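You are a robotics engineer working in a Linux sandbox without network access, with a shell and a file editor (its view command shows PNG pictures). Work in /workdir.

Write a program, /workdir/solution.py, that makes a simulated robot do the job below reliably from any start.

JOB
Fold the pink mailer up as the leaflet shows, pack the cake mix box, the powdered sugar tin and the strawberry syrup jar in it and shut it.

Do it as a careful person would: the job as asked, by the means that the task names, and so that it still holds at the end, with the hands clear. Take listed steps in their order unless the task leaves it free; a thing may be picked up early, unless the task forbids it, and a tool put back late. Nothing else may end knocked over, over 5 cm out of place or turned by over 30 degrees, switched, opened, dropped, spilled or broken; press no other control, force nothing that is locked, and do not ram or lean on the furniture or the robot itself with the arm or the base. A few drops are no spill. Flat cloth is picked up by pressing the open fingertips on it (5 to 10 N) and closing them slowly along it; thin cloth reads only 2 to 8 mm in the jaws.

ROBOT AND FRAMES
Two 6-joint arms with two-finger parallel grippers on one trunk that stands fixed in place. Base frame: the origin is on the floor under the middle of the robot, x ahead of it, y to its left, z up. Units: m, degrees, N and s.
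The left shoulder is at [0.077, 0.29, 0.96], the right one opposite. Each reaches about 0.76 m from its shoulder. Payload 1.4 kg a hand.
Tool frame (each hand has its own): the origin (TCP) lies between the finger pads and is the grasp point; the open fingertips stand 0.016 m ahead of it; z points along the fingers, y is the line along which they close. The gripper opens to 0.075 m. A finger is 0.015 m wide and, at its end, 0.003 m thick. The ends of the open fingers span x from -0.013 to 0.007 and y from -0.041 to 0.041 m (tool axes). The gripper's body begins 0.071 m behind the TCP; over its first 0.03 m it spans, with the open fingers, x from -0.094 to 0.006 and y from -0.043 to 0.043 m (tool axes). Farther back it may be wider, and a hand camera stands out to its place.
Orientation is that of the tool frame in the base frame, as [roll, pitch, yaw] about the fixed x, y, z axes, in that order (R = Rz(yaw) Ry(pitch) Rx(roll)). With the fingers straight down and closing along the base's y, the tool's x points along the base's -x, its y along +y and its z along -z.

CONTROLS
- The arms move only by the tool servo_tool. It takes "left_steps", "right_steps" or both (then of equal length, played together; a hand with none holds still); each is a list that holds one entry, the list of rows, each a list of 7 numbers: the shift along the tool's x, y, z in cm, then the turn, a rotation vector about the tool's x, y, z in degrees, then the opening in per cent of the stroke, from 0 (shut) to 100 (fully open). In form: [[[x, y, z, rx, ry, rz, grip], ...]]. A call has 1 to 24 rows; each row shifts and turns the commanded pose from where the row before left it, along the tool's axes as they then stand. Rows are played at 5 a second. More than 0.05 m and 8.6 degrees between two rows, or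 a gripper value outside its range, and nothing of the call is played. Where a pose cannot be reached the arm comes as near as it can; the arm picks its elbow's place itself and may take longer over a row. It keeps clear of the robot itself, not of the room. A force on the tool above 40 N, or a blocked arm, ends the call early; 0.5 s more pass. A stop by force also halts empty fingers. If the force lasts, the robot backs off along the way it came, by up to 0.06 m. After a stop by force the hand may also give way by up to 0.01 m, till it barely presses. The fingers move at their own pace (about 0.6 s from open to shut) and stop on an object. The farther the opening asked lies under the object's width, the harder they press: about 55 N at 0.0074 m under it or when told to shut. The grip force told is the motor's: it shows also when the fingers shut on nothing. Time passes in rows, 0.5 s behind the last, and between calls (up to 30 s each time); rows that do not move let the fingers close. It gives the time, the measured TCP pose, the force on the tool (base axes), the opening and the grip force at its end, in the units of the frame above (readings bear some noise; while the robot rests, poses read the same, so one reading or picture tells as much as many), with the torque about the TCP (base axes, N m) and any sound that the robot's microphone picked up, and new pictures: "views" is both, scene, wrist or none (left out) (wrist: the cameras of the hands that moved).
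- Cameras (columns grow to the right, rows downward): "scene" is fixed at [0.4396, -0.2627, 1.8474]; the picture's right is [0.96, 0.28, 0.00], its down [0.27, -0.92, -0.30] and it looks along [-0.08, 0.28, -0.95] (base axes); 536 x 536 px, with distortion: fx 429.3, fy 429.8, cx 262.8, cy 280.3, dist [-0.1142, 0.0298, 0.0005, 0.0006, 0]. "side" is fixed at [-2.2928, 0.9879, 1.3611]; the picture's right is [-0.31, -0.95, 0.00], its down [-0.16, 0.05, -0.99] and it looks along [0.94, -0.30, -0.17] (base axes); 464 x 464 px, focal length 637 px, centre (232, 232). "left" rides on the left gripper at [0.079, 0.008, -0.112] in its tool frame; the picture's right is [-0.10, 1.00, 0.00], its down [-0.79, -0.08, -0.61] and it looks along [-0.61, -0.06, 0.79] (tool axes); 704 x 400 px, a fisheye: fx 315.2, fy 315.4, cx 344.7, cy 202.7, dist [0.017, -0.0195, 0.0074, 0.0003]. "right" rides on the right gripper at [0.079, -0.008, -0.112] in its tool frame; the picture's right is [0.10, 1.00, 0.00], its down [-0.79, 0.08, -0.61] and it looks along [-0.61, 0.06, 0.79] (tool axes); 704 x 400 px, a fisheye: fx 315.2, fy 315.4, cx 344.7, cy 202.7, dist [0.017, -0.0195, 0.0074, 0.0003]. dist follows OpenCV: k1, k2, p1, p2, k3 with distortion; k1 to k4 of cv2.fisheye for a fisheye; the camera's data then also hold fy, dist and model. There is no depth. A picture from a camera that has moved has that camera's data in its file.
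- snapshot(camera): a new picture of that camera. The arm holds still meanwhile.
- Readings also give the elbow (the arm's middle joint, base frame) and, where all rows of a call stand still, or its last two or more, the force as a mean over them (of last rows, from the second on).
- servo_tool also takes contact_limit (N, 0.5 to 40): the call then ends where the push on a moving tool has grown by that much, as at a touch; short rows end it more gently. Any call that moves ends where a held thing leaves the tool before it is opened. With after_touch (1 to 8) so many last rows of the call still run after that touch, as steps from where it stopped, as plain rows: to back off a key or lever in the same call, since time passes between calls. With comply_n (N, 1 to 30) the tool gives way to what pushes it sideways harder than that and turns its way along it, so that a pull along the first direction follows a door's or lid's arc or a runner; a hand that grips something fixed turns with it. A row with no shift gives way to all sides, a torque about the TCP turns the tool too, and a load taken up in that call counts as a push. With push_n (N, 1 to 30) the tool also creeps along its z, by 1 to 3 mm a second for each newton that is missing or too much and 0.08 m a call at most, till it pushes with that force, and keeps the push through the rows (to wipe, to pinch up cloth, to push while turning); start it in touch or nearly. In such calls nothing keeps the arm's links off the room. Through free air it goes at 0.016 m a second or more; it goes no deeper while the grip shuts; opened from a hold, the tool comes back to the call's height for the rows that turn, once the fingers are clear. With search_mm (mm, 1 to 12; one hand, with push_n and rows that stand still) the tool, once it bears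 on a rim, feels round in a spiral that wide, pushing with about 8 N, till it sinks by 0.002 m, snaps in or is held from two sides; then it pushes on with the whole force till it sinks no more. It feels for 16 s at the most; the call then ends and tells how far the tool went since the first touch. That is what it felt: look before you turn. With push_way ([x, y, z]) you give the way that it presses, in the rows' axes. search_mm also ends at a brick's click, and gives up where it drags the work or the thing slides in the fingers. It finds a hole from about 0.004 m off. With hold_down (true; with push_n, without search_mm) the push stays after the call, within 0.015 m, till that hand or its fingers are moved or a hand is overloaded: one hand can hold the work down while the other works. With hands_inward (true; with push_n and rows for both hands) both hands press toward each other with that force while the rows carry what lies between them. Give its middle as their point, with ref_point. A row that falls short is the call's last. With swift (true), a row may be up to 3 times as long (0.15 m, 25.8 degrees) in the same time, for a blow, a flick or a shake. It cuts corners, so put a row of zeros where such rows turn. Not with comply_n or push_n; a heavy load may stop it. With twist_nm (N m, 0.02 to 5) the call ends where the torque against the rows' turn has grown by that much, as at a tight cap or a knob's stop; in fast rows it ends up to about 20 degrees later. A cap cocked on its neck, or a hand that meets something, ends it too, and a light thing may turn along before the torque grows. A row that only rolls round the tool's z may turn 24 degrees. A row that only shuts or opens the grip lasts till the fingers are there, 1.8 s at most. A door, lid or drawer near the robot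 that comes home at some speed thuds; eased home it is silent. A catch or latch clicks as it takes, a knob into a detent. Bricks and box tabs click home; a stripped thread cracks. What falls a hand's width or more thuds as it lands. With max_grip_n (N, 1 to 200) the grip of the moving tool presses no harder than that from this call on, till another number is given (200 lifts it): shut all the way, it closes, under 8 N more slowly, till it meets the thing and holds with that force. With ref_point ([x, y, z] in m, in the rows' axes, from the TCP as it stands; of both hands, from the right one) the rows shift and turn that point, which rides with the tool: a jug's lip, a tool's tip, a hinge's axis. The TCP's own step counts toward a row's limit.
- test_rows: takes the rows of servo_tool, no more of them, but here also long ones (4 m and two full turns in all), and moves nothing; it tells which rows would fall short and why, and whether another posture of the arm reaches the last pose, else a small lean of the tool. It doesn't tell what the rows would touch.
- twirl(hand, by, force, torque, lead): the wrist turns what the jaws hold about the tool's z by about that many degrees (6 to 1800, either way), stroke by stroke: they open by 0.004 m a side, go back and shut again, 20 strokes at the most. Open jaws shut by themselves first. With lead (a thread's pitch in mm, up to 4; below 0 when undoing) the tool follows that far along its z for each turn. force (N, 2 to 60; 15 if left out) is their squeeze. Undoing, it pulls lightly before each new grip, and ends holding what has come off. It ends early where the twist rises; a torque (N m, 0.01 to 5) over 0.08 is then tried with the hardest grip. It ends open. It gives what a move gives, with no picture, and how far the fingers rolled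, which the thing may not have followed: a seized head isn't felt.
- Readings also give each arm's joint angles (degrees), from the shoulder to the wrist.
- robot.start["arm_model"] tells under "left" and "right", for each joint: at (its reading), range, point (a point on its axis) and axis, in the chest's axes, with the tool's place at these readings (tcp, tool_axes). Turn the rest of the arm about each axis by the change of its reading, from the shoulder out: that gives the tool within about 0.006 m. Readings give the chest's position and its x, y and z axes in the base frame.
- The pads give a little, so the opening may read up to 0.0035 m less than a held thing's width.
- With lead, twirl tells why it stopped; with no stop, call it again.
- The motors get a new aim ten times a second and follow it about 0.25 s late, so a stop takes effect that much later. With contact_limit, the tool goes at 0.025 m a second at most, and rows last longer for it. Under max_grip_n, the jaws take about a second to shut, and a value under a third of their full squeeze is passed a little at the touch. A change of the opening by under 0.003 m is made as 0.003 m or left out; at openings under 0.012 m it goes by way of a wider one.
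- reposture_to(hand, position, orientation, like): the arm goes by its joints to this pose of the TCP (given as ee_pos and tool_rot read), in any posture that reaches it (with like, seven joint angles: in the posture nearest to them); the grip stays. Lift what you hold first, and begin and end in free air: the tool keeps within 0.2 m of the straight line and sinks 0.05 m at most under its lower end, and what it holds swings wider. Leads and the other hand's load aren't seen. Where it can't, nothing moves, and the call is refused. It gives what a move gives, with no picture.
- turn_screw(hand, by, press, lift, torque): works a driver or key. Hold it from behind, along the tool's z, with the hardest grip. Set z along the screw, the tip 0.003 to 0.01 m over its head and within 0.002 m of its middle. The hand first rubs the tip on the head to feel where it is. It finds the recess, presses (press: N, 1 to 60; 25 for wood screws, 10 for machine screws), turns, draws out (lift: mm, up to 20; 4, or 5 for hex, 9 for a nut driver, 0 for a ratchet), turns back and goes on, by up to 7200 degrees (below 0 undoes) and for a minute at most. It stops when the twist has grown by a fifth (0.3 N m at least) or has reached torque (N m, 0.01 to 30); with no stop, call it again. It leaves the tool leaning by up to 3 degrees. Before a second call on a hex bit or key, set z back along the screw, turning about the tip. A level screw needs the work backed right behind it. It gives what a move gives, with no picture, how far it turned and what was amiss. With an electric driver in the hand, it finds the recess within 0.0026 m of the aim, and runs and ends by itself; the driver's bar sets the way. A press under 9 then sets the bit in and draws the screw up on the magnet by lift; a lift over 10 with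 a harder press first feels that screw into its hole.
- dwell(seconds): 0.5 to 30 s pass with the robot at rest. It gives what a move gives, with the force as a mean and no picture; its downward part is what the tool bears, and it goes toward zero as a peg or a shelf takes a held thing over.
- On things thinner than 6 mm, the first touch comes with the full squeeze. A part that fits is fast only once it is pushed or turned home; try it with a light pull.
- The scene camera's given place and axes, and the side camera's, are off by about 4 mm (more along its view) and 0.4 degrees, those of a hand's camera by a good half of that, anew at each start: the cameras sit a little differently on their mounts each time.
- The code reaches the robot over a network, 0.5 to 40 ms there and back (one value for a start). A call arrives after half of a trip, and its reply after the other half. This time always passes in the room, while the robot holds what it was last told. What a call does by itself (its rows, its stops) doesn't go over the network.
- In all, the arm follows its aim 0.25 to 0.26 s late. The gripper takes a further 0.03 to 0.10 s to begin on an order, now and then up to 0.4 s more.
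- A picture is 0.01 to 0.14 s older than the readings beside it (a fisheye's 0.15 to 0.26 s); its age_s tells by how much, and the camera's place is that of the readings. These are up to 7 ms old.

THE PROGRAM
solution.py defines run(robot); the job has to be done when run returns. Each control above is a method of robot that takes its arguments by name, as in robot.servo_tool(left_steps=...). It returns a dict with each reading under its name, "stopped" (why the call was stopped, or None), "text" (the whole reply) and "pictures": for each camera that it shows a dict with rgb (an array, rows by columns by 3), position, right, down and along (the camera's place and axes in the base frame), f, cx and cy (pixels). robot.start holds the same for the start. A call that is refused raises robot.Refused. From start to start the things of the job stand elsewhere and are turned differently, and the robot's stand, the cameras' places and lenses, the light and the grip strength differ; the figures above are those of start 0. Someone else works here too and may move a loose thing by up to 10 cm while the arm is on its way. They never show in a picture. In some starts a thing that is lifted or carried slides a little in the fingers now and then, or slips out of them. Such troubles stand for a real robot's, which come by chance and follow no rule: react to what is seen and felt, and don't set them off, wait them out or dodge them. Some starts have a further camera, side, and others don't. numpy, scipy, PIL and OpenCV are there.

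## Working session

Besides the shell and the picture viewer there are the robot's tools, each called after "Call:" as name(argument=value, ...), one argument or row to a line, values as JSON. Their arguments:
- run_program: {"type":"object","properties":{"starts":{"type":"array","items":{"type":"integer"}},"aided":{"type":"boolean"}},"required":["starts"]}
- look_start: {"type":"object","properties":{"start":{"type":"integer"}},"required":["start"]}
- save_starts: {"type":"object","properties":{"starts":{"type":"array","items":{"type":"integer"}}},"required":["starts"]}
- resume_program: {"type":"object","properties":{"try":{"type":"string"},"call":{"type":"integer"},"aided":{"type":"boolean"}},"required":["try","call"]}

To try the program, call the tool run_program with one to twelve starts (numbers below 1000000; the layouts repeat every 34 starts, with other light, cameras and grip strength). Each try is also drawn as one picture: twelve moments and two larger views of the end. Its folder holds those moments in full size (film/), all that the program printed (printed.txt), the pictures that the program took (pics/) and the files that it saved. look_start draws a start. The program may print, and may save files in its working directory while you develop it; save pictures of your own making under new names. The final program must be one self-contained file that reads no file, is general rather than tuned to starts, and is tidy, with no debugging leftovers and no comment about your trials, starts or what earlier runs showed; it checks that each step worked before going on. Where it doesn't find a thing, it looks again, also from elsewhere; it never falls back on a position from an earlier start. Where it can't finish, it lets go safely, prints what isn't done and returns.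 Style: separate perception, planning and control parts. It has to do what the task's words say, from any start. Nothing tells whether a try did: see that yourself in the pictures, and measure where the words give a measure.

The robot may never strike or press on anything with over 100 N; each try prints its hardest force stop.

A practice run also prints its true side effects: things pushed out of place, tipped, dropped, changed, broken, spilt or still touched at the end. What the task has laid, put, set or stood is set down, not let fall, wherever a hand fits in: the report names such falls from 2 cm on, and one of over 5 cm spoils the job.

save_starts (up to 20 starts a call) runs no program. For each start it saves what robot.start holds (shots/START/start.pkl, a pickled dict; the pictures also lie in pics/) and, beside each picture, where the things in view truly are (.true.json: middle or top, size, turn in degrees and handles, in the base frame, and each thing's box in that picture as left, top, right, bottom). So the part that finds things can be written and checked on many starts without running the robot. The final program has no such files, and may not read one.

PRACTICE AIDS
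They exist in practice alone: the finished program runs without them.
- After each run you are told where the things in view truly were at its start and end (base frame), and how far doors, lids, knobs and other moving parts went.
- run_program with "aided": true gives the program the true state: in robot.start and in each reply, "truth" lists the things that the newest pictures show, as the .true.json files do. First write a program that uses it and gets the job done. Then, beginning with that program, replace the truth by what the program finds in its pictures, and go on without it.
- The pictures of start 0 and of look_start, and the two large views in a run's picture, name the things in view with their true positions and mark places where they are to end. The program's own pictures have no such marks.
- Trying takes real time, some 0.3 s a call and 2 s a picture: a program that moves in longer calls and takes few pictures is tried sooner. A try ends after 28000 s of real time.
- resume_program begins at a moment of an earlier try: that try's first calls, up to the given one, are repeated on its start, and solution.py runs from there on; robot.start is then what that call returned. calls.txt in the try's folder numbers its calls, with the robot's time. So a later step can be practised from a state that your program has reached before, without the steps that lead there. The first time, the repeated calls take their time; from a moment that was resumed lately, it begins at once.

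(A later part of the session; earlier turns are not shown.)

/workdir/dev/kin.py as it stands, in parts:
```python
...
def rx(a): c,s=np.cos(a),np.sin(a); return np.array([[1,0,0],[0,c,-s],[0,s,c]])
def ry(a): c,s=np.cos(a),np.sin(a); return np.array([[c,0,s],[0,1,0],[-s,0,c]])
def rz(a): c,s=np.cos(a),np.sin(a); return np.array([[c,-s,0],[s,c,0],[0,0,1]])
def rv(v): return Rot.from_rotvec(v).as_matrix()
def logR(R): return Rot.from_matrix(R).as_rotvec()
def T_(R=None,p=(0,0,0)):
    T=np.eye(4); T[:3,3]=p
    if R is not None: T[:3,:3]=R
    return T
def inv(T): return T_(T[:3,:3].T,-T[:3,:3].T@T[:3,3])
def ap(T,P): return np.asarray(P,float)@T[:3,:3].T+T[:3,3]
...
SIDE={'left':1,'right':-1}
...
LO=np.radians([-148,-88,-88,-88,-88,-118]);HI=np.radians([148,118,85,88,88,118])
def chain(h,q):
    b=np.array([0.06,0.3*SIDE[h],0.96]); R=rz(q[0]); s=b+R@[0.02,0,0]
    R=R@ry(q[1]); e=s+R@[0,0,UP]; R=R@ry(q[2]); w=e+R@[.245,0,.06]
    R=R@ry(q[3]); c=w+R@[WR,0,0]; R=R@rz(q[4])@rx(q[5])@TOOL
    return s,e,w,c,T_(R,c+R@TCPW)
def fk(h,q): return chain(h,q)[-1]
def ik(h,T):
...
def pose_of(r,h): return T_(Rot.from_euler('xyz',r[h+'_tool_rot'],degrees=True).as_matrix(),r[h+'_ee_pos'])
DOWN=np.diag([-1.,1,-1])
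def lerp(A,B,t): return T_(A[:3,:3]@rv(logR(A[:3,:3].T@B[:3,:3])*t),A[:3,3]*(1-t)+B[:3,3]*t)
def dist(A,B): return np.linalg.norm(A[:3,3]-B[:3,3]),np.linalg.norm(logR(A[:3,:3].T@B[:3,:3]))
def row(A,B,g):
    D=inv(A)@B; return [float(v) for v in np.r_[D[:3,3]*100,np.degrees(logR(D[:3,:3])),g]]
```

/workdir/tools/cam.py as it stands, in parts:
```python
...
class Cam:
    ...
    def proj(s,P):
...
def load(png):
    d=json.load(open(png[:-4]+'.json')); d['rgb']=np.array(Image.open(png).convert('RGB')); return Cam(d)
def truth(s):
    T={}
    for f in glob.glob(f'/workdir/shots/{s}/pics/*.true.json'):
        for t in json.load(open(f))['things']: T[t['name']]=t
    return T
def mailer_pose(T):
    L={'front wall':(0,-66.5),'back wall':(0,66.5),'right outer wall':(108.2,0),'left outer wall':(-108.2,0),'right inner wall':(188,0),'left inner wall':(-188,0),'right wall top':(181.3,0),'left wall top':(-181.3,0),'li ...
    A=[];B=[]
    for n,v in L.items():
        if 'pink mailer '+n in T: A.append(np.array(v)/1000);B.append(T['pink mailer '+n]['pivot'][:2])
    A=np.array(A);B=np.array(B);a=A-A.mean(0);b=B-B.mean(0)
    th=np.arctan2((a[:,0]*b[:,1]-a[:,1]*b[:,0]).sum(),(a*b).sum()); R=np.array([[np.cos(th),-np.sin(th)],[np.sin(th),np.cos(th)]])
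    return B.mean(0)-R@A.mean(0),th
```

```bash
cd /workdir; cat > dev/flat.py <<'E'
import sys; sys.path[:0]=['/workdir/dev','/workdir/tools']
from kin import *
from cam import Cam,load,truth,mailer_pose
import cv2
from scipy.optimize import least_squares
HALF=[(0,-128.5),(7,-131),(11,-139.2),(105,-139.2),(105,-137.5),(141,-135.5),(167,-121),(167,-74),(164,-70),(168,-66.8),(181,-66.8),(188,-63),(259,-60),(259,-46),(262,-44),(262,-24),(259,-22),(259,22),(262,24),(262,44),(259,46),(259,60),(188,63),(181,66.8),(168,66.8),(164,70),(167,74),(167,121),(141,135.5),(105,137.5),(100,141),(117,149),(133,159.5),(146,174),(161,197),(161,240),(98,262),(97,269.5),(92,270),(92,320),(88,330),(78,336),(0,336)]
OUT=np.array(HALF+[(-x,y) for x,y in HALF[::-1][1:-1]])/1000
def samples(step=.005):
    P=[];D=[]
    for a,b in zip(OUT,np.roll(OUT,-1,0)):
        L=np.linalg.norm(b-a)
        if L<.008: continue
        n=max(1,int(L/step))
        for t in (np.arange(n)+.5)/n: P.append(a+(b-a)*t); D.append((b-a)/L)
    return np.array(P),np.array(D)
SP,SD=samples()
def pinkness(rgb):
    f=cv2.GaussianBlur(rgb.astype(np.float32),(0,0),.7)+6
    return np.log(f[...,0]/f[...,1]),f.max(2)
def camT(c): return T_(c.R,c.p)
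def setT(c,T): c.R=T[:3,:3]; c.p=T[:3,3]
def fit_cam(c,M,verbose=False):
    pk,val=pinkness(c.rgb); T0=camT(c)
    lo=np.median(pk[(val>90)&(pk<.1)]); hi=np.median(pk[(val>90)&(pk>lo+.14)&(pk<lo+.45)])
    s=np.clip((pk-lo)/(hi-lo),0,1).astype(np.float32); ok=cv2.erode((val>62).astype(np.uint8),np.ones((5,5))).astype(np.float32)
    P=ap(M,np.c_[SP,np.full(len(SP),.0015)]); P2=ap(M,np.c_[SP+1e-3*SD[:,::-1]*[1,-1],np.full(len(SP),.0015)]); P3=ap(M,np.c_[SP+1e-3*SD,np.full(len(SP),.0015)])
    x=np.zeros(6)
    def at(x): setT(c,T0@T_(rv(x[3:]),x[:3])); return c.proj(P)
    for it,W in enumerate([45,45,35,25,18,12,8,5,4,4]):
        u=at(x); t=c.proj(P3)-u; n=t[:,::-1]*[1,-1]; n/=np.linalg.norm(n,axis=1,keepdims=True); n*=np.sign(((c.proj(P2)-u)*n).sum(1))[:,None]
        o=np.arange(-W-3,W+3.1,.5); G=(u[:,None]+n[:,None]*o[None,:,None]).astype(np.float32)
        S=cv2.remap(s,G[...,0],G[...,1],cv2.INTER_LINEAR); K=cv2.remap(ok,G[...,0],G[...,1],cv2.INTER_LINEAR)
        g=sum(S[:,6-k:S.shape[1]-6-k]-S[:,6+k:S.shape[1]-6+k] for k in (1,2,3,4,6))/5*(np.minimum(K[:,:-12],K[:,12:])>.9); oo=o[6:-6]
        b=(g*(1-.3*np.abs(oo)/W)).argmax(1); good=g[np.arange(len(g)),b]>.4
        tgt=u+n*oo[b][:,None]
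        f=lambda x: np.r_[((at(x)-tgt)*n).sum(1)[good]/max(W/6,.7),x[:3]/.01,x[3:]/.06]
        x=least_squares(f,x,loss='cauchy',x_scale=[.001]*3+[.005]*3,max_nfev=8).x
    res=((at(x)-tgt)*n).sum(1)
    return camT(c),good&(np.abs(res)<2.5),res,tgt
def draw(c,M,im=None):
    im=c.rgb.copy() if im is None else im
    for p in c.proj(ap(M,np.c_[SP,np.full(len(SP),.0015)])): cv2.circle(im,(int(p[0]*8),int(p[1]*8)),6,(0,255,0),-1,cv2.LINE_AA,3)
    return im
E
cat > /tmp/a.py <<'E'
import sys,pickle; sys.path.insert(0,'/workdir/dev')
from flat import *
from PIL import Image
np.set_printoptions(precision=1,suppress=True,linewidth=170)
L=pickle.load(open('runs/004_start63/log.pkl','rb'))
p,th=mailer_pose(truth(29)); M=T_(rz(th),[*p,.74])
ims=[];out=[]
for h in ('left','right'):
  for l in L:
    r=l['r']
    if h not in r['pictures']: continue
    c=Cam(r['pictures'][h]); T0=camT(c); tool=pose_of(r,h); X=inv(tool)@T0
    T,g,res,_=fit_cam(c,M); tt=T@inv(X)
    q=ik(h,tool)[0]
    print(h[0],g.sum(),'%.2f'%res[g].std(),'dp',(tt-tool)[:3,3]*1000,'dr tool',np.degrees(logR(tool[:3,:3].T@tt[:3,:3])),'dq',np.degrees(ik(h,tt)[0]-q),'q',np.degrees(q).round())
    ims.append(draw(c,M)); out.append((h,tool,tt,g.sum(),X))
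pickle.dump(out,open('/tmp/cal.pkl','wb'))
Image.fromarray(np.vstack([np.hstack(ims[i:i+2]) for i in (0,4,16)])).save('v/m1.png')
E
python3 /tmp/a.py
```

```text
l 208 0.29 dp [-0.4  1.7 -6.9] dr tool [ 2.2  1.4 -1.3] dq [ 0.4  2.9 -2.7  2.6 -0.2 -0.2] q [ -8.  24.  26.  30. -14.  55.]
l 247 0.39 dp [ 0.5  1.7 -7.4] dr tool [ 1.8  1.8 -1.5] dq [ 0.4  3.4 -2.2  1.7 -0.  -0. ] q [ -8.  10.  36.  35. -23.  46.]
l 194 0.43 dp [-0.   7.9 -5. ] dr tool [ 1.2  2.5 -1. ] dq [ 1.5  2.6 -1.8  2.1 -0.1  0.7] q [-22.  15.  35.  35.  -4.  25.]
l 196 0.38 dp [ 0.2  5.1 -7.8] dr tool [ 1.8  2.2 -0.4] dq [ 1.   2.9 -2.4  2.4 -0.5  0.6] q [-17.  23.  26.  29.  -0.  32.]
l 190 0.37 dp [-0.1  5.7 -7.2] dr tool [ 0.5  3.4 -0.5] dq [ 0.9  3.3 -3.2  3.4  0.   0.6] q [-14.  23.  34.  19.  -4.  11.]
l 204 0.37 dp [ 1.5 10.4 -9.8] dr tool [ 0.3  3.  -0.6] dq [ 2.   3.2 -1.7  1.6 -0.4  1.3] q [-28.  14.  46.  11.   0.   8.]
l 177 0.27 dp [-4.   2.7 -9.2] dr tool [-1.5  3.  -0.8] dq [ 0.1  2.2 -2.   3.1  0.5 -0.3] q [ -9.  21.  36.   3.  -7. -15.]
l 247 0.30 dp [-0.6  7.4 -7.2] dr tool [ 1.   2.6 -1.9] dq [ 0.8  2.5 -2.5  3.1  0.4 -0.2] q [-18.  31.   4.  40. -18.  34.]
l 202 0.29 dp [  0.8  10.  -10. ] dr tool [ 0.4  3.  -0.5] dq [ 1.9  3.1 -1.5  1.4 -0.4  1.1] q [-26.  10.  44.  16.   4.  11.]
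l 203 0.31 dp [ 1.   5.8 -3.1] dr tool [ 0.8  3.  -0.2] dq [ 0.9  2.9 -3.3  3.4  0.1  0.4] q [-18.  30.   9.  50.   6.  15.]
l 172 0.25 dp [-3.8  4.2 -7.8] dr tool [-1.9  2.9 -0.6] dq [ 0.2  2.3 -2.6  3.7  0.6 -0.2] q [-14.  33.  10.  25.  -2. -21.]
l 188 0.25 dp [ 1.   9.4 -6.7] dr tool [ 1.2  3.2 -0.4] dq [ 1.6  3.1 -2.9  3.  -0.3  0.9] q [-21.  29.  19.  37.   5.  16.]
l 162 0.20 dp [-4.7  5.4 -1.5] dr tool [-1.   3.3 -0.5] dq [ 0.2  1.9 -2.5  4.   1.  -0.4] q [-18.  32.   1.  46.   2.   1.]
l 160 0.27 dp [-3.9  5.9 -4.1] dr tool [-1.   3.1 -1.1] dq [ 0.4  2.1 -2.6  3.7  0.7 -0.2] q [-17.  42.  -3.  42. -11.  -5.]
l 182 0.35 dp [-0.5  8.1 -5.2] dr tool [ 0.5  3.1 -1.5] dq [ 1.4  2.9 -2.3  2.8  0.1  0.4] q [-20.  20.  31.  34.  -9.  11.]
l 228 0.29 dp [-0.2  4.  -5.2] dr tool [ 0.3  3.  -1. ] dq [ 0.6  3.  -2.9  3.   0.1  0.2] q [-11.  27.   9.  51. -10.   9.]
r 152 0.37 dp [-2.7  7.2  2.9] dr tool [ 1.1 -4.1  4.7] dq [ 1.6 -4.   5.7 -5.  -2.9  6.3] q [ 14.  44. -13.  56.   2.  22.]
r 204 0.37 dp [-6.5  6.7  0.5] dr tool [ 3.2 -2.5  4.6] dq [ 1.9 -3.2  4.1 -4.4 -2.1  6.6] q [ 33.  29.   8.  56.   2. -23.]
r 159 0.31 dp [-6.5 10.1  5.6] dr tool [ 2.2 -3.2  4.6] dq [ 2.  -3.9  5.1 -4.1 -2.6  6.3] q [16. 37. -8. 51. -5. -1.]
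r 209 0.24 dp [-7.4  2.6  2.5] dr tool [ 3.4 -0.7  3.1] dq [ 1.  -3.9  6.2 -5.7 -2.3  5.3] q [ 12.  42.  -6.  43.  23. -44.]
r 232 0.46 dp [-2.2  6.5  1.4] dr tool [ 1.5 -3.5  4.2] dq [ 1.5 -2.9  3.4 -3.8 -2.1  6. ] q [25. 24. 20. 43.  6.  5.]
r 218 0.37 dp [-6.7  9.   1.6] dr tool [ 2.3 -3.3  5.3] dq [ 2.3 -2.8  3.7 -3.8 -2.5  7. ] q [34. 24. 19. 41. -9. -5.]
r 229 0.38 dp [-7.   3.7  4.7] dr tool [ 3.3 -1.8  3.9] dq [ 1.2 -3.5  4.6 -4.7 -2.3  5.6] q [  8.  19.  32.  14.  11. -37.]
r 228 0.39 dp [-4.7  6.   3.1] dr tool [ 2.2 -3.4  4.3] dq [ 1.8 -3.4  3.9 -4.1 -2.6  6.4] q [26. 17. 31. 30.  5. -5.]
r 210 0.44 dp [-6.3  3.2  3.7] dr tool [ 3.8 -1.   3.9] dq [ 1.4 -3.5  4.4 -4.6 -2.2  5.8] q [ 17.  21.  27.  30.   9. -49.]
r 232 0.43 dp [-4.7  7.7  2.5] dr tool [ 2.1 -3.4  5. ] dq [ 2.2 -2.9  3.5 -3.8 -2.4  6.7] q [31. 20. 35. 26. -6. -3.]
r 239 0.41 dp [-4.9  5.9  3.4] dr tool [ 2.3 -3.1  3.6] dq [ 2.1 -3.4  3.6 -3.9 -2.8  6.4] q [26. 14. 41. 22. 15. -5.]
r 275 0.37 dp [-6.1 -1.7  0.4] dr tool [3.4 0.7 2.8] dq [ 0.6 -3.6  4.1 -4.  -2.   4.9] q [  2.  16.  23.  52.  29. -69.]
r 227 0.40 dp [-5.5  0.7  1.1] dr tool [ 4.2 -0.6  4. ] dq [ 0.6 -5.2  8.5 -7.3 -1.7  5.2] q [  9.  51. -28.  75.  10. -60.]
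r 234 0.43 dp [-2.7  2.8  1.8] dr tool [ 2.5 -2.8  3.8] dq [ 1.1 -3.3  3.7 -3.9 -2.2  5.6] q [ 14.  20.  27.  38.  13. -11.]
r 250 0.44 dp [-5.9  1.1  1.6] dr tool [ 3.9 -0.5  3.5] dq [ 1.  -3.8  4.7 -4.7 -2.   5.3] q [ 10.  23.  15.  52.  15. -54.]
r 239 0.38 dp [-5.9  3.1  2.8] dr tool [ 3.  -2.4  3.5] dq [ 1.6 -3.8  3.9 -4.  -2.6  6.2] q [ 24.   9.  37.  28.  20. -21.]
```

View /workdir/v/m1.png

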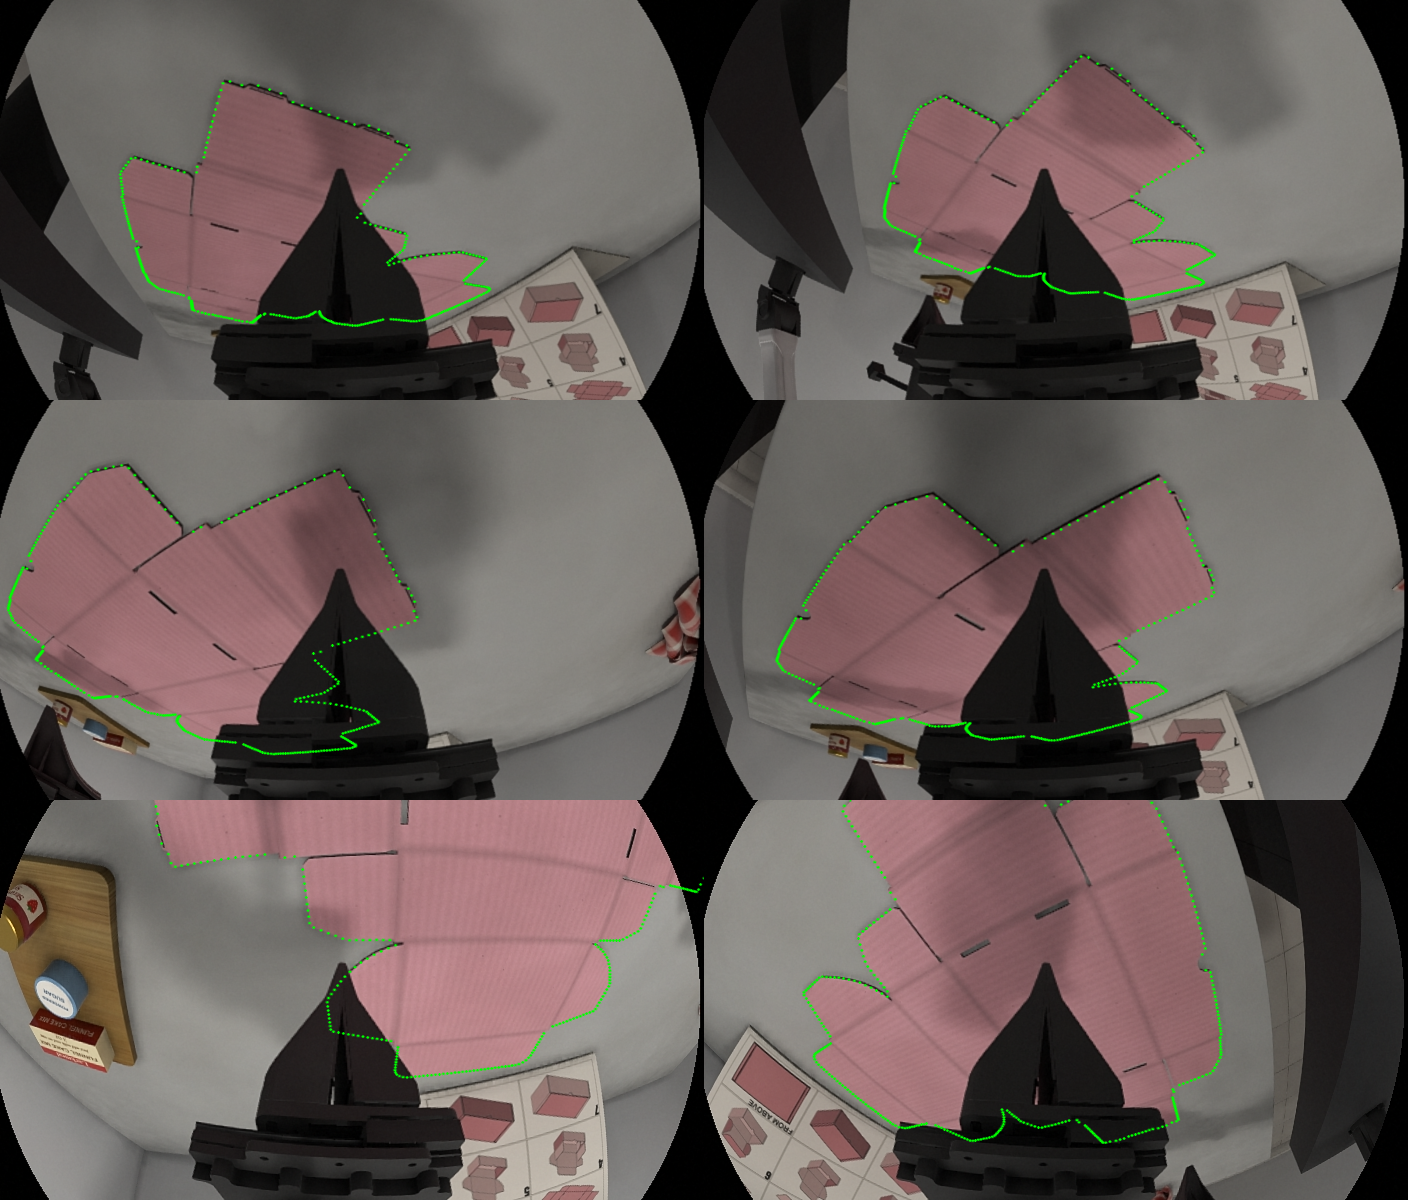

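```bash
cd /workdir; cat > /tmp/a.py <<'E'
import sys,pickle; sys.path.insert(0,'/workdir/dev')
from flat import *
np.set_printoptions(precision=2,suppress=True,linewidth=170)
D=pickle.load(open('/tmp/cal.pkl','rb'))
L=pickle.load(open('runs/004_start63/log.pkl','rb'))
def grav(h,q):
    s,e,w,c,T=chain(h,q); R=rz(q[0]); ax=R[:,1]; g=T[:3,3]-.09*T[:3,2]-.04*T[:3,0]
    pts=[((s+e)/2,1.4,1),((e+w)/2,1.0,2),((w+c)/2,.8,3),(g,.8,5)]
    a4=(R@ry(q[1]+q[2]+q[3]))[:,2]; out=np.zeros(6)
    for j,(o,a) in {1:(s,ax),2:(e,ax),3:(w,ax),4:(c,a4),5:(c,T[:3,2])}.items():
        out[j]=sum(np.cross(p-o,[0,0,-9.8*m])@a for p,m,k in pts if k>=j)
    return out
for h in ('left','right'):
    d=[x for x in D if x[0]==h]
    sg=[np.sign(ik(h,l['cmd'][h])[0]-ik(h,pose_of(l['r'],h))[0]) for l in L if h in l['r']['pictures']]
    for use in ('o','oc','ocg','ocgb','ocgbB','ocB'):
        def f(x,raw=False):
            r=[]
            for (_,tool,tt,n,X),s in zip(d,sg):
                q=ik(h,tool)[0]; T=T_(rv(x[27:30]),x[24:27])@fk(h,q+x[:6]+x[12:18]*grav(h,q)+x[18:24]*s)@X@T_(rv(x[9:12]),x[6:9])@inv(X)
                r.append(np.r_[(tt-T)[:3,3]*1000,np.degrees(logR(T[:3,:3].T@tt[:3,:3]))*4])
            if raw: return np.array(r)
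            pr=np.r_[[.1]*6,[.002 if 'c' in use else 1e-7]*3,[.005 if 'c' in use else 1e-7]*3,[.01 if 'g' in use else 1e-7]*6,[.005 if 'b' in use else 1e-7]*6,[.01 if 'B' in use else 1e-7]*6]
            return np.r_[np.ravel(r),x/pr*.7]
        x=least_squares(f,np.zeros(30),method='lm').x
        print(h,use,f(x,1).std(0)/[1,1,1,4,4,4],'off',np.degrees(x[:6]),'cam',x[6:9]*1000,np.degrees(x[9:12]))
        if 'g' in use or 'B' in use: print('      g',np.degrees(x[12:18]),'b',np.degrees(x[18:24]),'B',x[24:27]*1000,np.degrees(x[27:]))
E
python3 /tmp/a.py
```

```text
left o [1.83 2.83 2.92 0.32 0.25 0.2 ] off [ 0.79  2.59 -2.32  2.85  0.12  0.24] cam [ 0. -0.  0.] [ 0.  0. -0.]
left oc [1.58 2.3  2.3  0.35 0.18 0.2 ] off [ 0.22  1.52 -2.33  3.86 -0.23 -0.16] cam [ 4.58 -4.36  3.99] [0.14 0.45 0.11]
left ocg [1.3  2.18 1.54 0.32 0.33 0.22] off [ 0.24  3.5  -3.03  3.85 -0.3  -0.13] cam [ 4.1  -4.37  2.74] [-0.01  0.55  0.2 ]
      g [ 0.   -0.19  0.07  0.44  0.19 -0.01] b [-0. -0.  0.  0.  0. -0.] B [ 0.  0. -0.] [-0.  0. -0.]
left ocgb [1.28 1.11 1.4  0.26 0.33 0.2 ] off [ 0.44  3.37 -3.48  3.76 -0.28 -0.02] cam [ 3.6  -3.47  2.92] [-0.1   0.52  0.21]
      g [ 0.   -0.16  0.2   0.42 -0.12 -0.06] b [-0.33 -0.14 -0.04 -0.04 -0.11 -0.01] B [ 0.  0. -0.] [-0.  0. -0.]
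left ocgbB [1.14 0.54 1.28 0.23 0.16 0.11] off [ 0.14 -1.83  0.09  4.2  -0.4  -0.62] cam [ 2.51 -1.43  0.11] [-0.24  0.5   0.25]
      g [ 0.    0.07  0.09  0.3  -0.29 -0.02] b [-0.21 -0.18 -0.07 -0.08 -0.2  -0.02] B [ 16.25   3.18 -12.19] [ 0.19 -0.13 -0.27]
left ocB [1.3  0.9  1.41 0.31 0.17 0.2 ] off [ 0.06 -1.74  0.82  4.06 -0.72 -0.58] cam [ 2.72 -1.38 -1.17] [-0.24  0.62  0.33]
      g [0. 0. 0. 0. 0. 0.] b [-0. -0. -0. -0. -0. -0.] B [ 12.22   7.29 -13.21] [ 0.51  0.22 -0.19]
right o [2.3  3.01 2.04 0.18 0.28 0.16] off [ 1.4  -3.26  4.15 -4.3  -2.23  5.88] cam [ 0. -0. -0.] [-0.  0. -0.]
right oc [2.08 1.79 1.35 0.16 0.19 0.21] off [ 0.96 -1.79  2.63 -3.78 -1.82  5.56] cam [ 4.81 -1.34 -4.63] [-0.33 -0.33 -0.51]
right ocg [1.36 1.68 1.17 0.16 0.25 0.19] off [ 0.99 -2.99  0.89 -3.69 -1.68  5.58] cam [ 4.14 -1.94 -3.05] [-0.23 -0.37 -0.5 ]
      g [0.   0.08 0.43 0.21 1.24 0.06] b [-0. -0. -0. -0. -0.  0.] B [-0.  0. -0.] [-0. -0. -0.]
right ocgb [1.14 1.5  1.11 0.21 0.18 0.13] off [ 1.04 -2.76  1.13 -3.63 -1.83  5.61] cam [ 4.37 -2.32 -3.79] [-0.35 -0.32 -0.48]
      g [0.   0.08 0.33 0.21 0.58 0.07] b [-0.14 -0.12 -0.12 -0.12 -0.2  -0.04] B [-0.  0. -0.] [-0. -0. -0.]
right ocgbB [0.41 0.5  0.75 0.14 0.13 0.07] off [ 0.88 -0.55 -0.48 -2.29 -1.89  5.26] cam [ 1.61  0.81 -4.4 ] [-0.18 -0.23 -0.25]
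      g [0.   0.03 0.04 0.31 0.24 0.04] b [-0.19 -0.04 -0.07 -0.08 -0.12 -0.05] B [-6.15  0.81 -6.1 ] [ 0.07 -0.37 -0.09]
right ocB [0.87 0.97 0.78 0.15 0.18 0.17] off [ 0.94 -0.37 -0.17 -2.5  -1.9   5.26] cam [ 1.18  1.77 -4.03] [-0.15 -0.25 -0.23]
      g [0. 0. 0. 0. 0. 0.] b [-0.  0. -0. -0. -0.  0.] B [-9.79 -0.43 -5.47] [ 0.   -0.18 -0.16]
```

```bash
cd /workdir
cat > dev/core.py <<'E'
import sys,pickle,time,os; sys.path[:0]=['/workdir/dev','/workdir/tools']
from flat import *
from PIL import Image
np.set_printoptions(precision=1,suppress=True,linewidth=190)
H=('left','right'); DEAD=np.radians([.37,1.2,.8,.8,.9,.72]); LASH=np.radians([.2,.12,.07,.08,.15,.04]); TIP=0.016
class Arm:
    def __init__(s,h,r):
        s.h=h; s.cmd=pose_of(r,h); s.x=np.zeros(15); s.dir=np.zeros(6); s.g=100.; s.views=[]; s.read(r); s.goal=s.true(); s.X=None
    def read(s,r):
        s.q=ik(s.h,pose_of(r,s.h))[0]; s.F=np.array(r[s.h+'_force']); s.w=r[s.h+'_gripper_width']; s.gf=r[s.h+'_grip_force']
        s.side=np.clip((ik(s.h,s.cmd)[0]-s.q)/DEAD*1.5,-1,1)
    def model(s,q,side,x=None):
        x=s.x if x is None else x
        return T_(None,x[6:9])@fk(s.h,q+x[:6]-LASH*side)
    def true(s): return s.model(s.q,s.side)
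    def q_for(s,T):
        q,m=ik(s.h,T_(None,-s.x[6:9])@T); return q-s.x[:6],m
    def mount(s,x=None):
        x=s.x if x is None else x
        return s.X@T_(rv(x[12:15]),x[9:12])
    def cam(s,r):
        c=Cam(r['pictures'][s.h])
        if s.X is None: s.X=inv(pose_of(r,s.h))@camT(c)
        setT(c,s.true()@s.mount()); return c
    def solve(s):
        pr=np.r_[[.06]*6,[.02]*3,[.002]*3,[.004]*3]
        def f(x):
            r=[]
            for q,side,T in s.views:
                U=s.model(q,side,x)@s.mount(x); D=inv(U)@T; k=np.array([0,0,.15])
                r+=[(ap(D,k)-k)/.001,logR(D[:3,:3])/.003]
            return np.r_[np.concatenate(r),x/pr]
        o=least_squares(f,s.x,loss='soft_l1',x_scale=pr); s.x=o.x
        return np.sqrt((o.fun[:-15].reshape(-1,6)**2).mean(0))
class Rig:
    def __init__(s,robot):
        s.robot=robot; s.r=robot.start; s.a={h:Arm(h,s.r) for h in H}; s.truth={}; s.n=0; s.log=[]
        for h in H:
            if h in s.r['pictures']: s.a[h].cam(s.r)
        s.note(s.r)
    def note(s,r):
        s.fresh={t['name'].replace('pink mailer ',''):t for t in (r.get('truth') or [])} if r.get('pictures') else {}
        s.truth.update(s.fresh)
    def M(s):
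        p,th=mailer_pose({'pink mailer '+k:v for k,v in s.fresh.items() if 'outer' in k or k in('front wall','back wall')}); return T_(rz(th),[*p,.74])
    def angles(s): return ' '.join('%s=%.0f'%(''.join(w[0] for w in k.split()),t['now']) for k,t in sorted(s.fresh.items()) if 'now' in t and abs(t['now'])>.6)+' M'+str([(t['centre'],t['yaw'],t['tilt']) for k,t in s.fresh.items() if k=='pink mailer'])
    def move(s,paths,step=.03,hold=0,**k):
        """paths: hand -> list of poses or (pose, grip); equal lengths"""
        P={}
        for h,p in paths.items():
            a=s.a[h]; p=p if isinstance(p,list) else [p]; o=[(a.goal,a.g)]
            for w in p: o.append(w if isinstance(w,tuple) else (w,o[-1][1]))
            P[h]=o
        N=max(len(p) for p in P.values())
        for p in P.values(): p+=[p[-1]]*(N-len(p))
        seq={h:[] for h in P}
        for i in range(N-1):
            n=max(1,int(np.ceil(max(max(dist(p[i][0],p[i+1][0])[0]/step,dist(p[i][0],p[i+1][0])[1]/min(step*5,.11)) for p in P.values())-1e-6)))
            for h,p in P.items(): seq[h]+=[(lerp(p[i][0],p[i+1][0],(j+1)/n),p[i][1]+(p[i+1][1]-p[i][1])*(j+1)/n) for j in range(n)]
        rows={}
        for h,sq in seq.items():
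            a=s.a[h]; qp=a.q_for(a.goal)[0]; rows[h]=[]; worst=9
            for T,g in sq:
                q,m=a.q_for(T); worst=min(worst,m); a.dir=np.clip(a.dir+(q-qp)/np.radians(.15),-1,1); qp=q
                C=fk(h,np.clip(q+a.dir*(DEAD+LASH),LO,HI)); d,t=dist(a.cmd,C); f=max(d/.049,t/.149)
                if f>1: C=lerp(a.cmd,C,1/f)
                rows[h].append(row(a.cmd,C,g)); a.cmd=C; a.goal=T; a.g=g
            if worst<0: print('!! unreachable',h,round(worst,2),np.degrees(q))
            rows[h]+=[[0]*6+[a.g]]*hold
        n=len(rows[h])
        for i in range(0,n,24):
            kk=dict(k)
            if i+24<n: kk.pop('views',None)
            r=s.robot.servo_tool(**{h+'_steps':[rows[h][i:i+24]] for h in rows},**kk); s.n+=1
            bad=r['stopped'] or 'short' in r['text']
            if bad:
                print('!!',r['stopped'],[l for l in r['text'].split('\n') if 'short' in l])
                for h in rows: s.a[h].cmd=pose_of(r,h)
            for a in s.a.values(): a.read(r)
            if bad:
                for h in rows: s.a[h].goal=s.a[h].true(); s.a[h].dir[:]=0
                break
        s.r=r; s.note(r)
        for l in r['text'].split('\n'):
            if 'sound' in l or 'heard' in l or 'click' in l: print('   ',l)
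        return r
    def snap(s,cam='scene'):
        r=s.robot.snapshot(camera=cam); s.n+=1; s.note(r); return r
    def calibrate(s,M):
        rng=np.random.default_rng(2)
        for it,(x,y,z,yaw,pit,rol) in enumerate([(.36,.16,.87,.5,0,0),(.45,.13,.83,.1,-.3,.1),(.42,.2,.8,1.1,-.2,-.2),(.33,.13,.81,1.2,-.1,.3),(.3,.2,.86,.1,-.5,0),(.42,.17,.85,-.3,0.1,.3)]):
            s.move({h:(T_(rz(-SIDE[h]*yaw)@ry(pit)@rx(-SIDE[h]*rol)@DOWN,[x,M[1,3]*.5+SIDE[h]*y,z]),0) for h in H},step=.04,hold=3,views='wrist')
            for a in s.a.values():
                c=a.cam(s.r); T,g,res,_=fit_cam(c,M)
                if g.sum()>80: a.views.append((a.q.copy(),a.side.copy(),T))
                e=a.solve(); a.goal=a.true()
                if it==5: print(a.h,len(a.views),e,np.degrees(a.x[:6]),a.x[6:12]*1000)
    def save(s,name):
        pickle.dump({h:(a.x,a.cmd,a.dir,a.g,a.goal,a.X,a.views) for h,a in s.a.items()},open(name,'wb')); print('saved at call',s.n)
    def restore(s,name):
        for h,v in pickle.load(open(name,'rb')).items():
            a=s.a[h]; a.x,a.cmd,a.dir,a.g,a.goal,a.X,a.views=v; a.read(s.r)
def hand(M,p,cam,tilt=0,lean=0,at=(0,0,TIP)):
    """tool pose with tool point `at` at mailer point p (mm); cam: heading (deg) of tool +x; top leans by tilt (deg) toward heading lean"""
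    R=rv(np.radians(tilt)*np.array([-np.sin(np.radians(lean)),np.cos(np.radians(lean)),0]))@rz(np.radians(cam+180))@DOWN
    return M@T_(R,np.array(p)/1000-R@np.array(at))
E
cat > solution.py <<'E'
import sys; sys.path.insert(0,'/workdir/dev')
from core import *
def run(robot):
    g=Rig(robot); M=g.M(); g.calibrate(M); L,R=g.a['left'],g.a['right']
    g.save('/workdir/dev/s29a.pkl')
    def rep(tag,at=(0,0,TIP)):
        print(g.n,tag,'L',ap(inv(M)@L.true(),(0,0,TIP))*1000,L.F,'R',ap(inv(M)@R.true(),at)*1000,R.F,g.angles())
    fo=(0,-.0375,TIP)
    g.move({'left':(hand(M,(-60,10,60),200,15,180),0),'right':(hand(M,(50,-155,60),0,20,-90,fo),100)})
    print(ap(inv(M)@R.true(),(0,.0375,TIP))*1000)
    fo=(0,.0375,TIP) if ap(inv(M)@R.true(),(0,.0375,TIP))[1]<-.16 else fo
    for z in (10,6,3,0,-3,-8):
        g.move({'left':hand(M,(-60,10,z),200,15,180)},step=.01,hold=2); rep('z%d'%z,fo)
E
python3 - <<'E'
import sys; sys.path.insert(0,'/workdir/dev')
from core import *
M=np.eye(4); T=hand(M,(50,-155,60),0,20,-90,(0,0,TIP)); print(T*100)
E
```

```text
[[100.   -0.   -0.    5. ]
 [ -0.  -94.   34.2 -16. ]
 [ -0.  -34.2 -94.    7.5]
 [  0.    0.    0.  100. ]]
```

```bash
cd /workdir; cat > solution.py <<'E'
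import sys; sys.path.insert(0,'/workdir/dev')
from core import *
def run(robot):
    g=Rig(robot); M=g.M(); g.calibrate(M); L,R=g.a['left'],g.a['right']
    fo=(0,.0375,TIP)
    def rep(tag):
        print(g.n,tag,'L',ap(inv(M)@L.true(),(0,0,TIP))*1000,L.F,'R',ap(inv(M)@R.true(),fo)*1000,R.F,g.angles())
    lh=lambda z:hand(M,(-70,30,z),200,15,180)
    rh=lambda y,z,t=20:hand(M,(60,y,z),0,t,-90,fo)
    g.move({'left':(lh(60),0),'right':(rh(-155,60),100)})
    g.save('/workdir/dev/s29a.pkl')
    for z in (10,6,3,0,-3,-8,-15):
        g.move({'left':lh(z),'right':rh(-150,max(z,-3))},step=.01,hold=2); rep('z%d'%z)
    for y in (-143,-139,-135,-130):
        g.move({'right':rh(y,-2)},step=.005,hold=1,views='both'); rep('y%d'%y)
    for a in (5,10,20,40):
        g.move({'right':rh(-66.5-63*np.cos(np.radians(a)),63*np.sin(np.radians(a)))},step=.004,hold=1,views='both'); rep('a%d'%a)
E
```

```text
(no output)
```

Call:
run_program(
  starts=[29],
  aided=true,
)

```text
start 29: the program ran to its end; ended at 41 s after 22 calls; force stops 0; side effects: kit box is still touched; picture: runs/005_start29/film.png
truly, at the start (base frame, m): pink mailer middle [0.373, -0.021, 0.741], turned -95.0 degrees; cake mix box middle [0.547, -0.507, 0.766], turned -116.0 degrees; pink mailer inside top [0.377, -0.021, 0.743], turned -95.0 degrees; powdered sugar tin middle [0.475, -0.45, 0.766], turned -131.0 degrees; strawberry syrup jar middle [0.388, -0.436, 0.773], turned -119.0 degrees; pink mailer front wall middle [0.271, -0.012, 0.741], turned to 0.0 degrees (shut 90.0, open 0.0); pink mailer right front ear middle [0.261, -0.147, 0.741], turned to -0.0 degrees (shut 90.0, open 0.0); pink mailer right outer wall middle [0.361, -0.166, 0.741], turned to 0.0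 degrees (shut 90.0, open 0.0); pink mailer left front ear middle [0.283, 0.122, 0.741], turned to -0.0 degrees (shut 90.0, open 0.0); pink mailer right wall top middle [0.358, -0.205, 0.741], turned to 0.0 degrees (shut 90.0, open 0.0); pink mailer left outer wall middle [0.385, 0.123, 0.741], turned to 0.0 degrees (shut 90.0, open 0.0); pink mailer back wall middle [0.476, -0.03, 0.741], turned to -0.0 degrees (shut 90.0, open 0.0); pink mailer right inner wall middle [0.355, -0.244, 0.741], turned to 0.0 degrees (shut 90.0, open 0.0); pink mailer right back ear middle [0.463, -0.164, 0.741], turned to 0.0 degrees (shut 90.0, open 0.0); pink mailer left wall top middle [0.389, 0.163, 0.741], turned to 0.0 degrees (shut 90.0, open 0.0); pink mailer left back ear middle [0.486, 0.105, 0.741], turned to 0.0 degrees (shut 90.0, open 0.0)
truly, at the end (base frame, m): pink mailer middle [0.374, -0.021, 0.741], turned -94.0 degrees; cake mix box middle [0.547, -0.507, 0.766], turned -116.0 degrees; pink mailer inside top [0.378, -0.022, 0.743], turned -94.0 degrees; powdered sugar tin middle [0.475, -0.45, 0.766], turned -131.0 degrees; strawberry syrup jar middle [0.388, -0.436, 0.773], turned -119.0 degrees; pink mailer left outer wall middle [0.385, 0.123, 0.741], turned to 0.0 degrees (shut 90.0, open 0.0); pink mailer front wall middle [0.271, -0.013, 0.742], turned to 1.0 degrees (shut 90.0, open 0.0); pink mailer left back ear middle [0.486, 0.105, 0.742], turned to 0.0 degrees (shut 90.0, open 0.0); pink mailer right front ear middle [0.262, -0.148, 0.742], turned to 0.0 degrees (shut 90.0, open 0.0); pink mailer back wall middle [0.477, -0.029, 0.741], turned to 0.0 degrees (shut 90.0, open 0.0); pink mailer left wall top middle [0.388, 0.163, 0.742], turned to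 0.0 degrees (shut 90.0, open 0.0); pink mailer right outer wall middle [0.363, -0.166, 0.742], turned to 0.0 degrees (shut 90.0, open 0.0); pink mailer left front ear middle [0.283, 0.121, 0.742], turned to 0.0 degrees (shut 90.0, open 0.0); pink mailer left inner wall middle [0.392, 0.202, 0.742], turned to 0.0 degrees (shut 90.0, open 0.0); pink mailer right wall top middle [0.359, -0.206, 0.742], turned to 0.0 degrees (shut 90.0, open 0.0); pink mailer left lid wing middle [0.588, 0.087, 0.742], turned to 0.0 degrees (shut 90.0, open 0.0)
truly, parts that move: pink mailer front wall turns from 90 (shut) to 0 (open) degrees: 0 at the start, 0 to 1 on the way, 1 at the end; pink mailer right front ear turns from 90 (shut) to 0 (open) degrees: -0 at the start, -0 to -0 on the way, 0 at the end; pink mailer right outer wall turns from 90 (shut) to 0 (open) degrees: 0 at the start, 0 to 0 on the way, 0 at the end; pink mailer left front ear turns from 90 (shut) to 0 (open) degrees: -0 at the start, -0 to -0 on the way, 0 at the end; pink mailer right wall top turns from 90 (shut) to 0 (open) degrees: 0 at the start, 0 to 0 on the way, 0 at the end; pink mailer left outer wall turns from 90 (shut) to 0 (open) degrees: 0 at the start, 0 to 0 on the way, 0 at the end; pink mailer back wall turns from 90 (shut) to 0 (open) degrees: -0 at the start, -0 to -0 on the way, 0 at the end; pink mailer right inner wall turns from 90 (shut) to 0 (open) degrees: 0 at the start, 0 to 0 on the way, 0 at the end
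left 6 [0.8 0.3 1.4 1.3 1.5 0.9] [0.4 0.2 0.3 2.7 0.  0. ] [12.3 -1.8 -2.5 -0.2  1.6 -0.9]
right 6 [0.8 0.3 0.9 0.7 1.3 1. ] [ 0.6 -0.2 -0.3 -2.8 -2.1  4.8] [-15.5   0.3   0.3  -2.   -0.8  -1.1]
saved at call 7
8 z10 L [-67.4  29.4  10.5] [0.4 0.4 1.1] R [  61.6 -151.4    9.3] [-0.2  0.4  1.5]  M[]
9 z6 L [-66.6  29.9   7.6] [0.5 0.6 1. ] R [  61.6 -151.2    5.1] [-0.9  0.1  1.1]  M[]
10 z3 L [-66.9  29.9   4.2] [0.1 0.7 1.2] R [  61.1 -151.1    2.3] [-1.1 -0.4  0.7]  M[]
11 z0 L [-66.4  29.9   3. ] [0.2 0.1 3.8] R [  61.1 -151.     1.8] [-1.   0.5  6.3]  M[]
12 z-3 L [-66.4  29.9   2.7] [-0.5  0.   4.6] R [  61.1 -151.2    1.7] [-2.1  1.   9.5]  M[]
13 z-8 L [-66.6  30.    2.4] [-1.3  0.7  7.5] R [  61.1 -151.1    1.6] [-1.1  0.4  8.8]  M[]
14 z-15 L [-66.8  30.2   1.9] [-1.5  1.8 10.4] R [  61.1 -151.1    1.6] [-1.9  0.4 10.3]  M[]
15 y-143 L [-66.6  30.2   1.8] [-0.5  0.6 11.5] R [  61.7 -151.5    1.2] [-4.5 -1.2  7.4]  M[([0.373, -0.021, 0.741], -95.0, 0)]
16 y-139 L [-66.6  30.2   1.8] [-1.6  1.7 12.2] R [  61.3 -151.4    1.2] [-5.1 -0.7  8. ]  M[([0.373, -0.021, 0.741], -95.0, 0)]
17 y-135 L [-66.6  30.2   1.8] [-1.9  1.3 12.1] R [  61.  -151.1    1.1] [-5.7 -1.4  7.8]  M[([0.373, -0.021, 0.741], -95.0, 0)]
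18 y-130 L [-66.6  30.2   1.8] [-1.2  1.7 11.8] R [  61.1 -150.8    1. ] [-6.8 -1.  10.2]  M[([0.373, -0.021, 0.741], -95.0, 0)]
19 a5 L [-66.5  30.3   1.8] [-1.   1.5 11.9] R [  64.  -140.9    1.4] [-1.9  0.6 -1.2]  M[([0.374, -0.021, 0.741], -95.0, 0)]
20 a10 L [-66.5  30.4   1.8] [-1.5  1.  12.6] R [  59.4 -136.1    8.7] [-0.1 -0.1  0.2] fw=1 M[([0.374, -0.021, 0.741], -94.0, 0)]
21 a20 L [-66.5  30.4   1.8] [-0.1  2.  12.7] R [  57.8 -134.2   18.1] [-0.4  0.3 -1.2] fw=1 M[([0.374, -0.021, 0.741], -94.0, 0)]
22 a40 L [-66.5  30.4   1.8] [-1.4  1.5 12.1] R [  57.9 -122.3   38.2] [ 0.4  0.2 -1.1] fw=1 M[([0.374, -0.021, 0.741], -94.0, 0)]
```

```bash
cd /workdir; ls runs/005_start29/pics | tail -30 | tr '\n' ' '; cat > tools/crop.py <<'E'
import sys
from PIL import Image, ImageDraw
out,cols,sc=sys.argv[1],int(sys.argv[2]),float(sys.argv[3]); box=tuple(map(int,sys.argv[4].split(','))); fs=sys.argv[5:]
w,h=int((box[2]-box[0])*sc),int((box[3]-box[1])*sc)
M=Image.new('RGB',(w*cols,h*((len(fs)+cols-1)//cols)))
for k,f in enumerate(fs):
    i=Image.open(f).convert('RGB').crop(box).resize((w,h),Image.BICUBIC); ImageDraw.Draw(i).text((3,3),f.split('/')[-1][:-4],fill=(255,255,0)); M.paste(i,(k%cols*w,k//cols*h))
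M.save(out)
E
python3 tools/crop.py v/m1.png 3 2.4 190,110,350,230 $(ls runs/005_start29/pics/*right.png | tail -6)
```

```text
020_scene.json 020_scene.png 021_right.json 021_right.png 021_scene.json 021_scene.png 022_right.json 022_right.png 022_scene.json 022_scene.png 023_right.json 023_right.png 023_scene.json 023_scene.png 024_right.json 024_right.png 024_scene.json 024_scene.png 025_right.json 025_right.png 025_scene.json 025_scene.png 026_right.json 026_right.png 026_scene.json 026_scene.png 027_right.json 027_right.png 027_scene.json 027_scene.png 
```

View /workdir/v/m1.png

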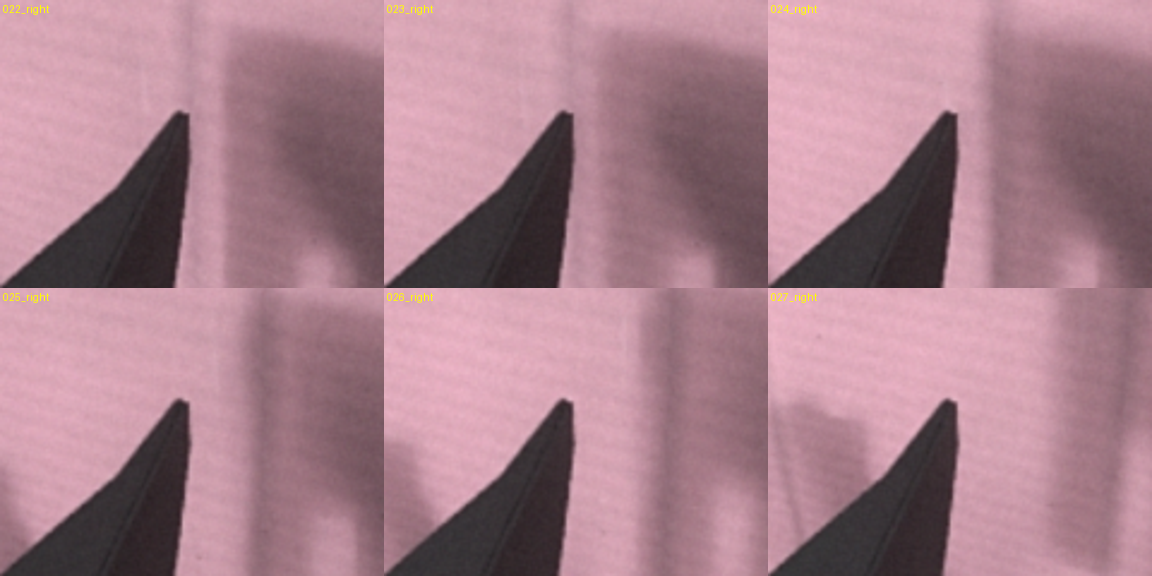

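```bash
cd /workdir; python3 tools/crop.py v/m1.png 3 2.4 350,110,510,230 $(ls runs/005_start29/pics/*right.png | tail -6)
```

```text
(no output)
```

View /workdir/v/m1.png

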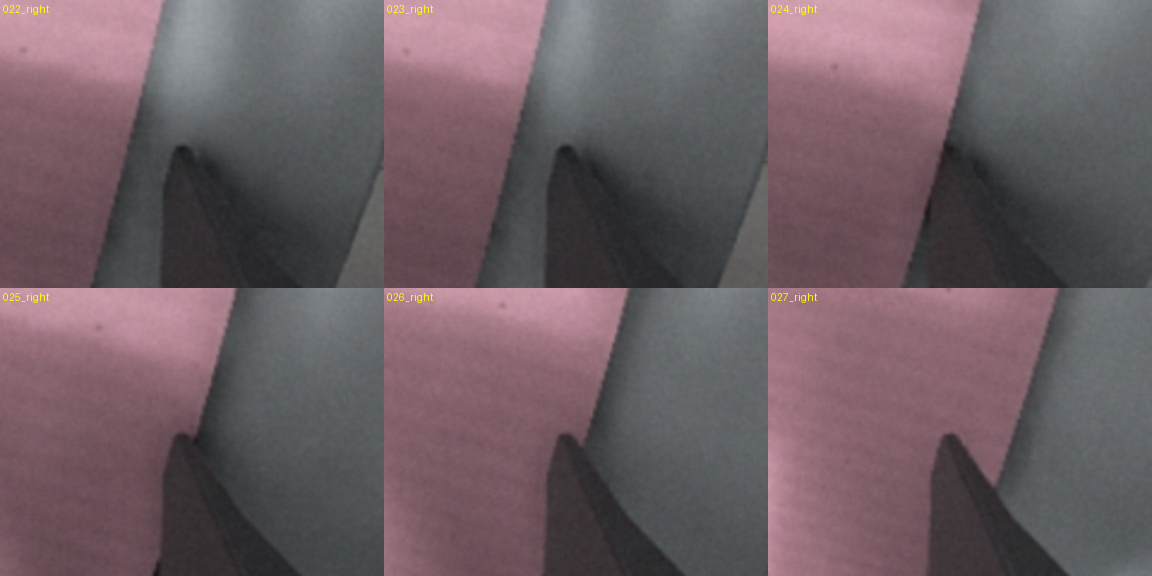

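```bash
cd /workdir; cat > solution.py <<'E'
import sys; sys.path.insert(0,'/workdir/dev')
from core import *
def run(robot):
    g=Rig(robot); g.restore('/workdir/dev/s29a.pkl'); g.snap(); M=g.M(); L,R=g.a['left'],g.a['right']
    fo=(0,.0375,TIP)
    def rep(tag):
        print(g.n,tag,'R',ap(inv(M)@R.true(),fo)*1000,R.F@M[:3,:3],g.angles())
    lh=lambda z:hand(M,(0,45,z),90,25,90)
    g.move({'left':[(lh(60),100),lh(10)]}); g.move({'left':lh(-15)},step=.01)
    for tilt,push in ((20,20),(8,20),(35,20),(8,35)):
        rh=lambda y,z:hand(M,(30,y,z),0,tilt,-90,fo)
        g.move({'right':[rh(-146,30),rh(-144,8)]}); g.move({'right':rh(-143,2)},step=.003,hold=1); rep('down %d %d'%(tilt,push))
        g.move({'right':rh(-139+push,2)},step=.005,hold=1); rep('push')
        for a in (3,6,10,20):
            r=73-push
            g.move({'right':rh(-66.5-r*np.cos(np.radians(a)),2+73*np.sin(np.radians(a)))},step=.002,views='both'); rep('a%d'%a)
        if g.truth['front wall']['now']>10: break
        g.move({'right':rh(-146,30)})
E
```

```text
(no output)
```

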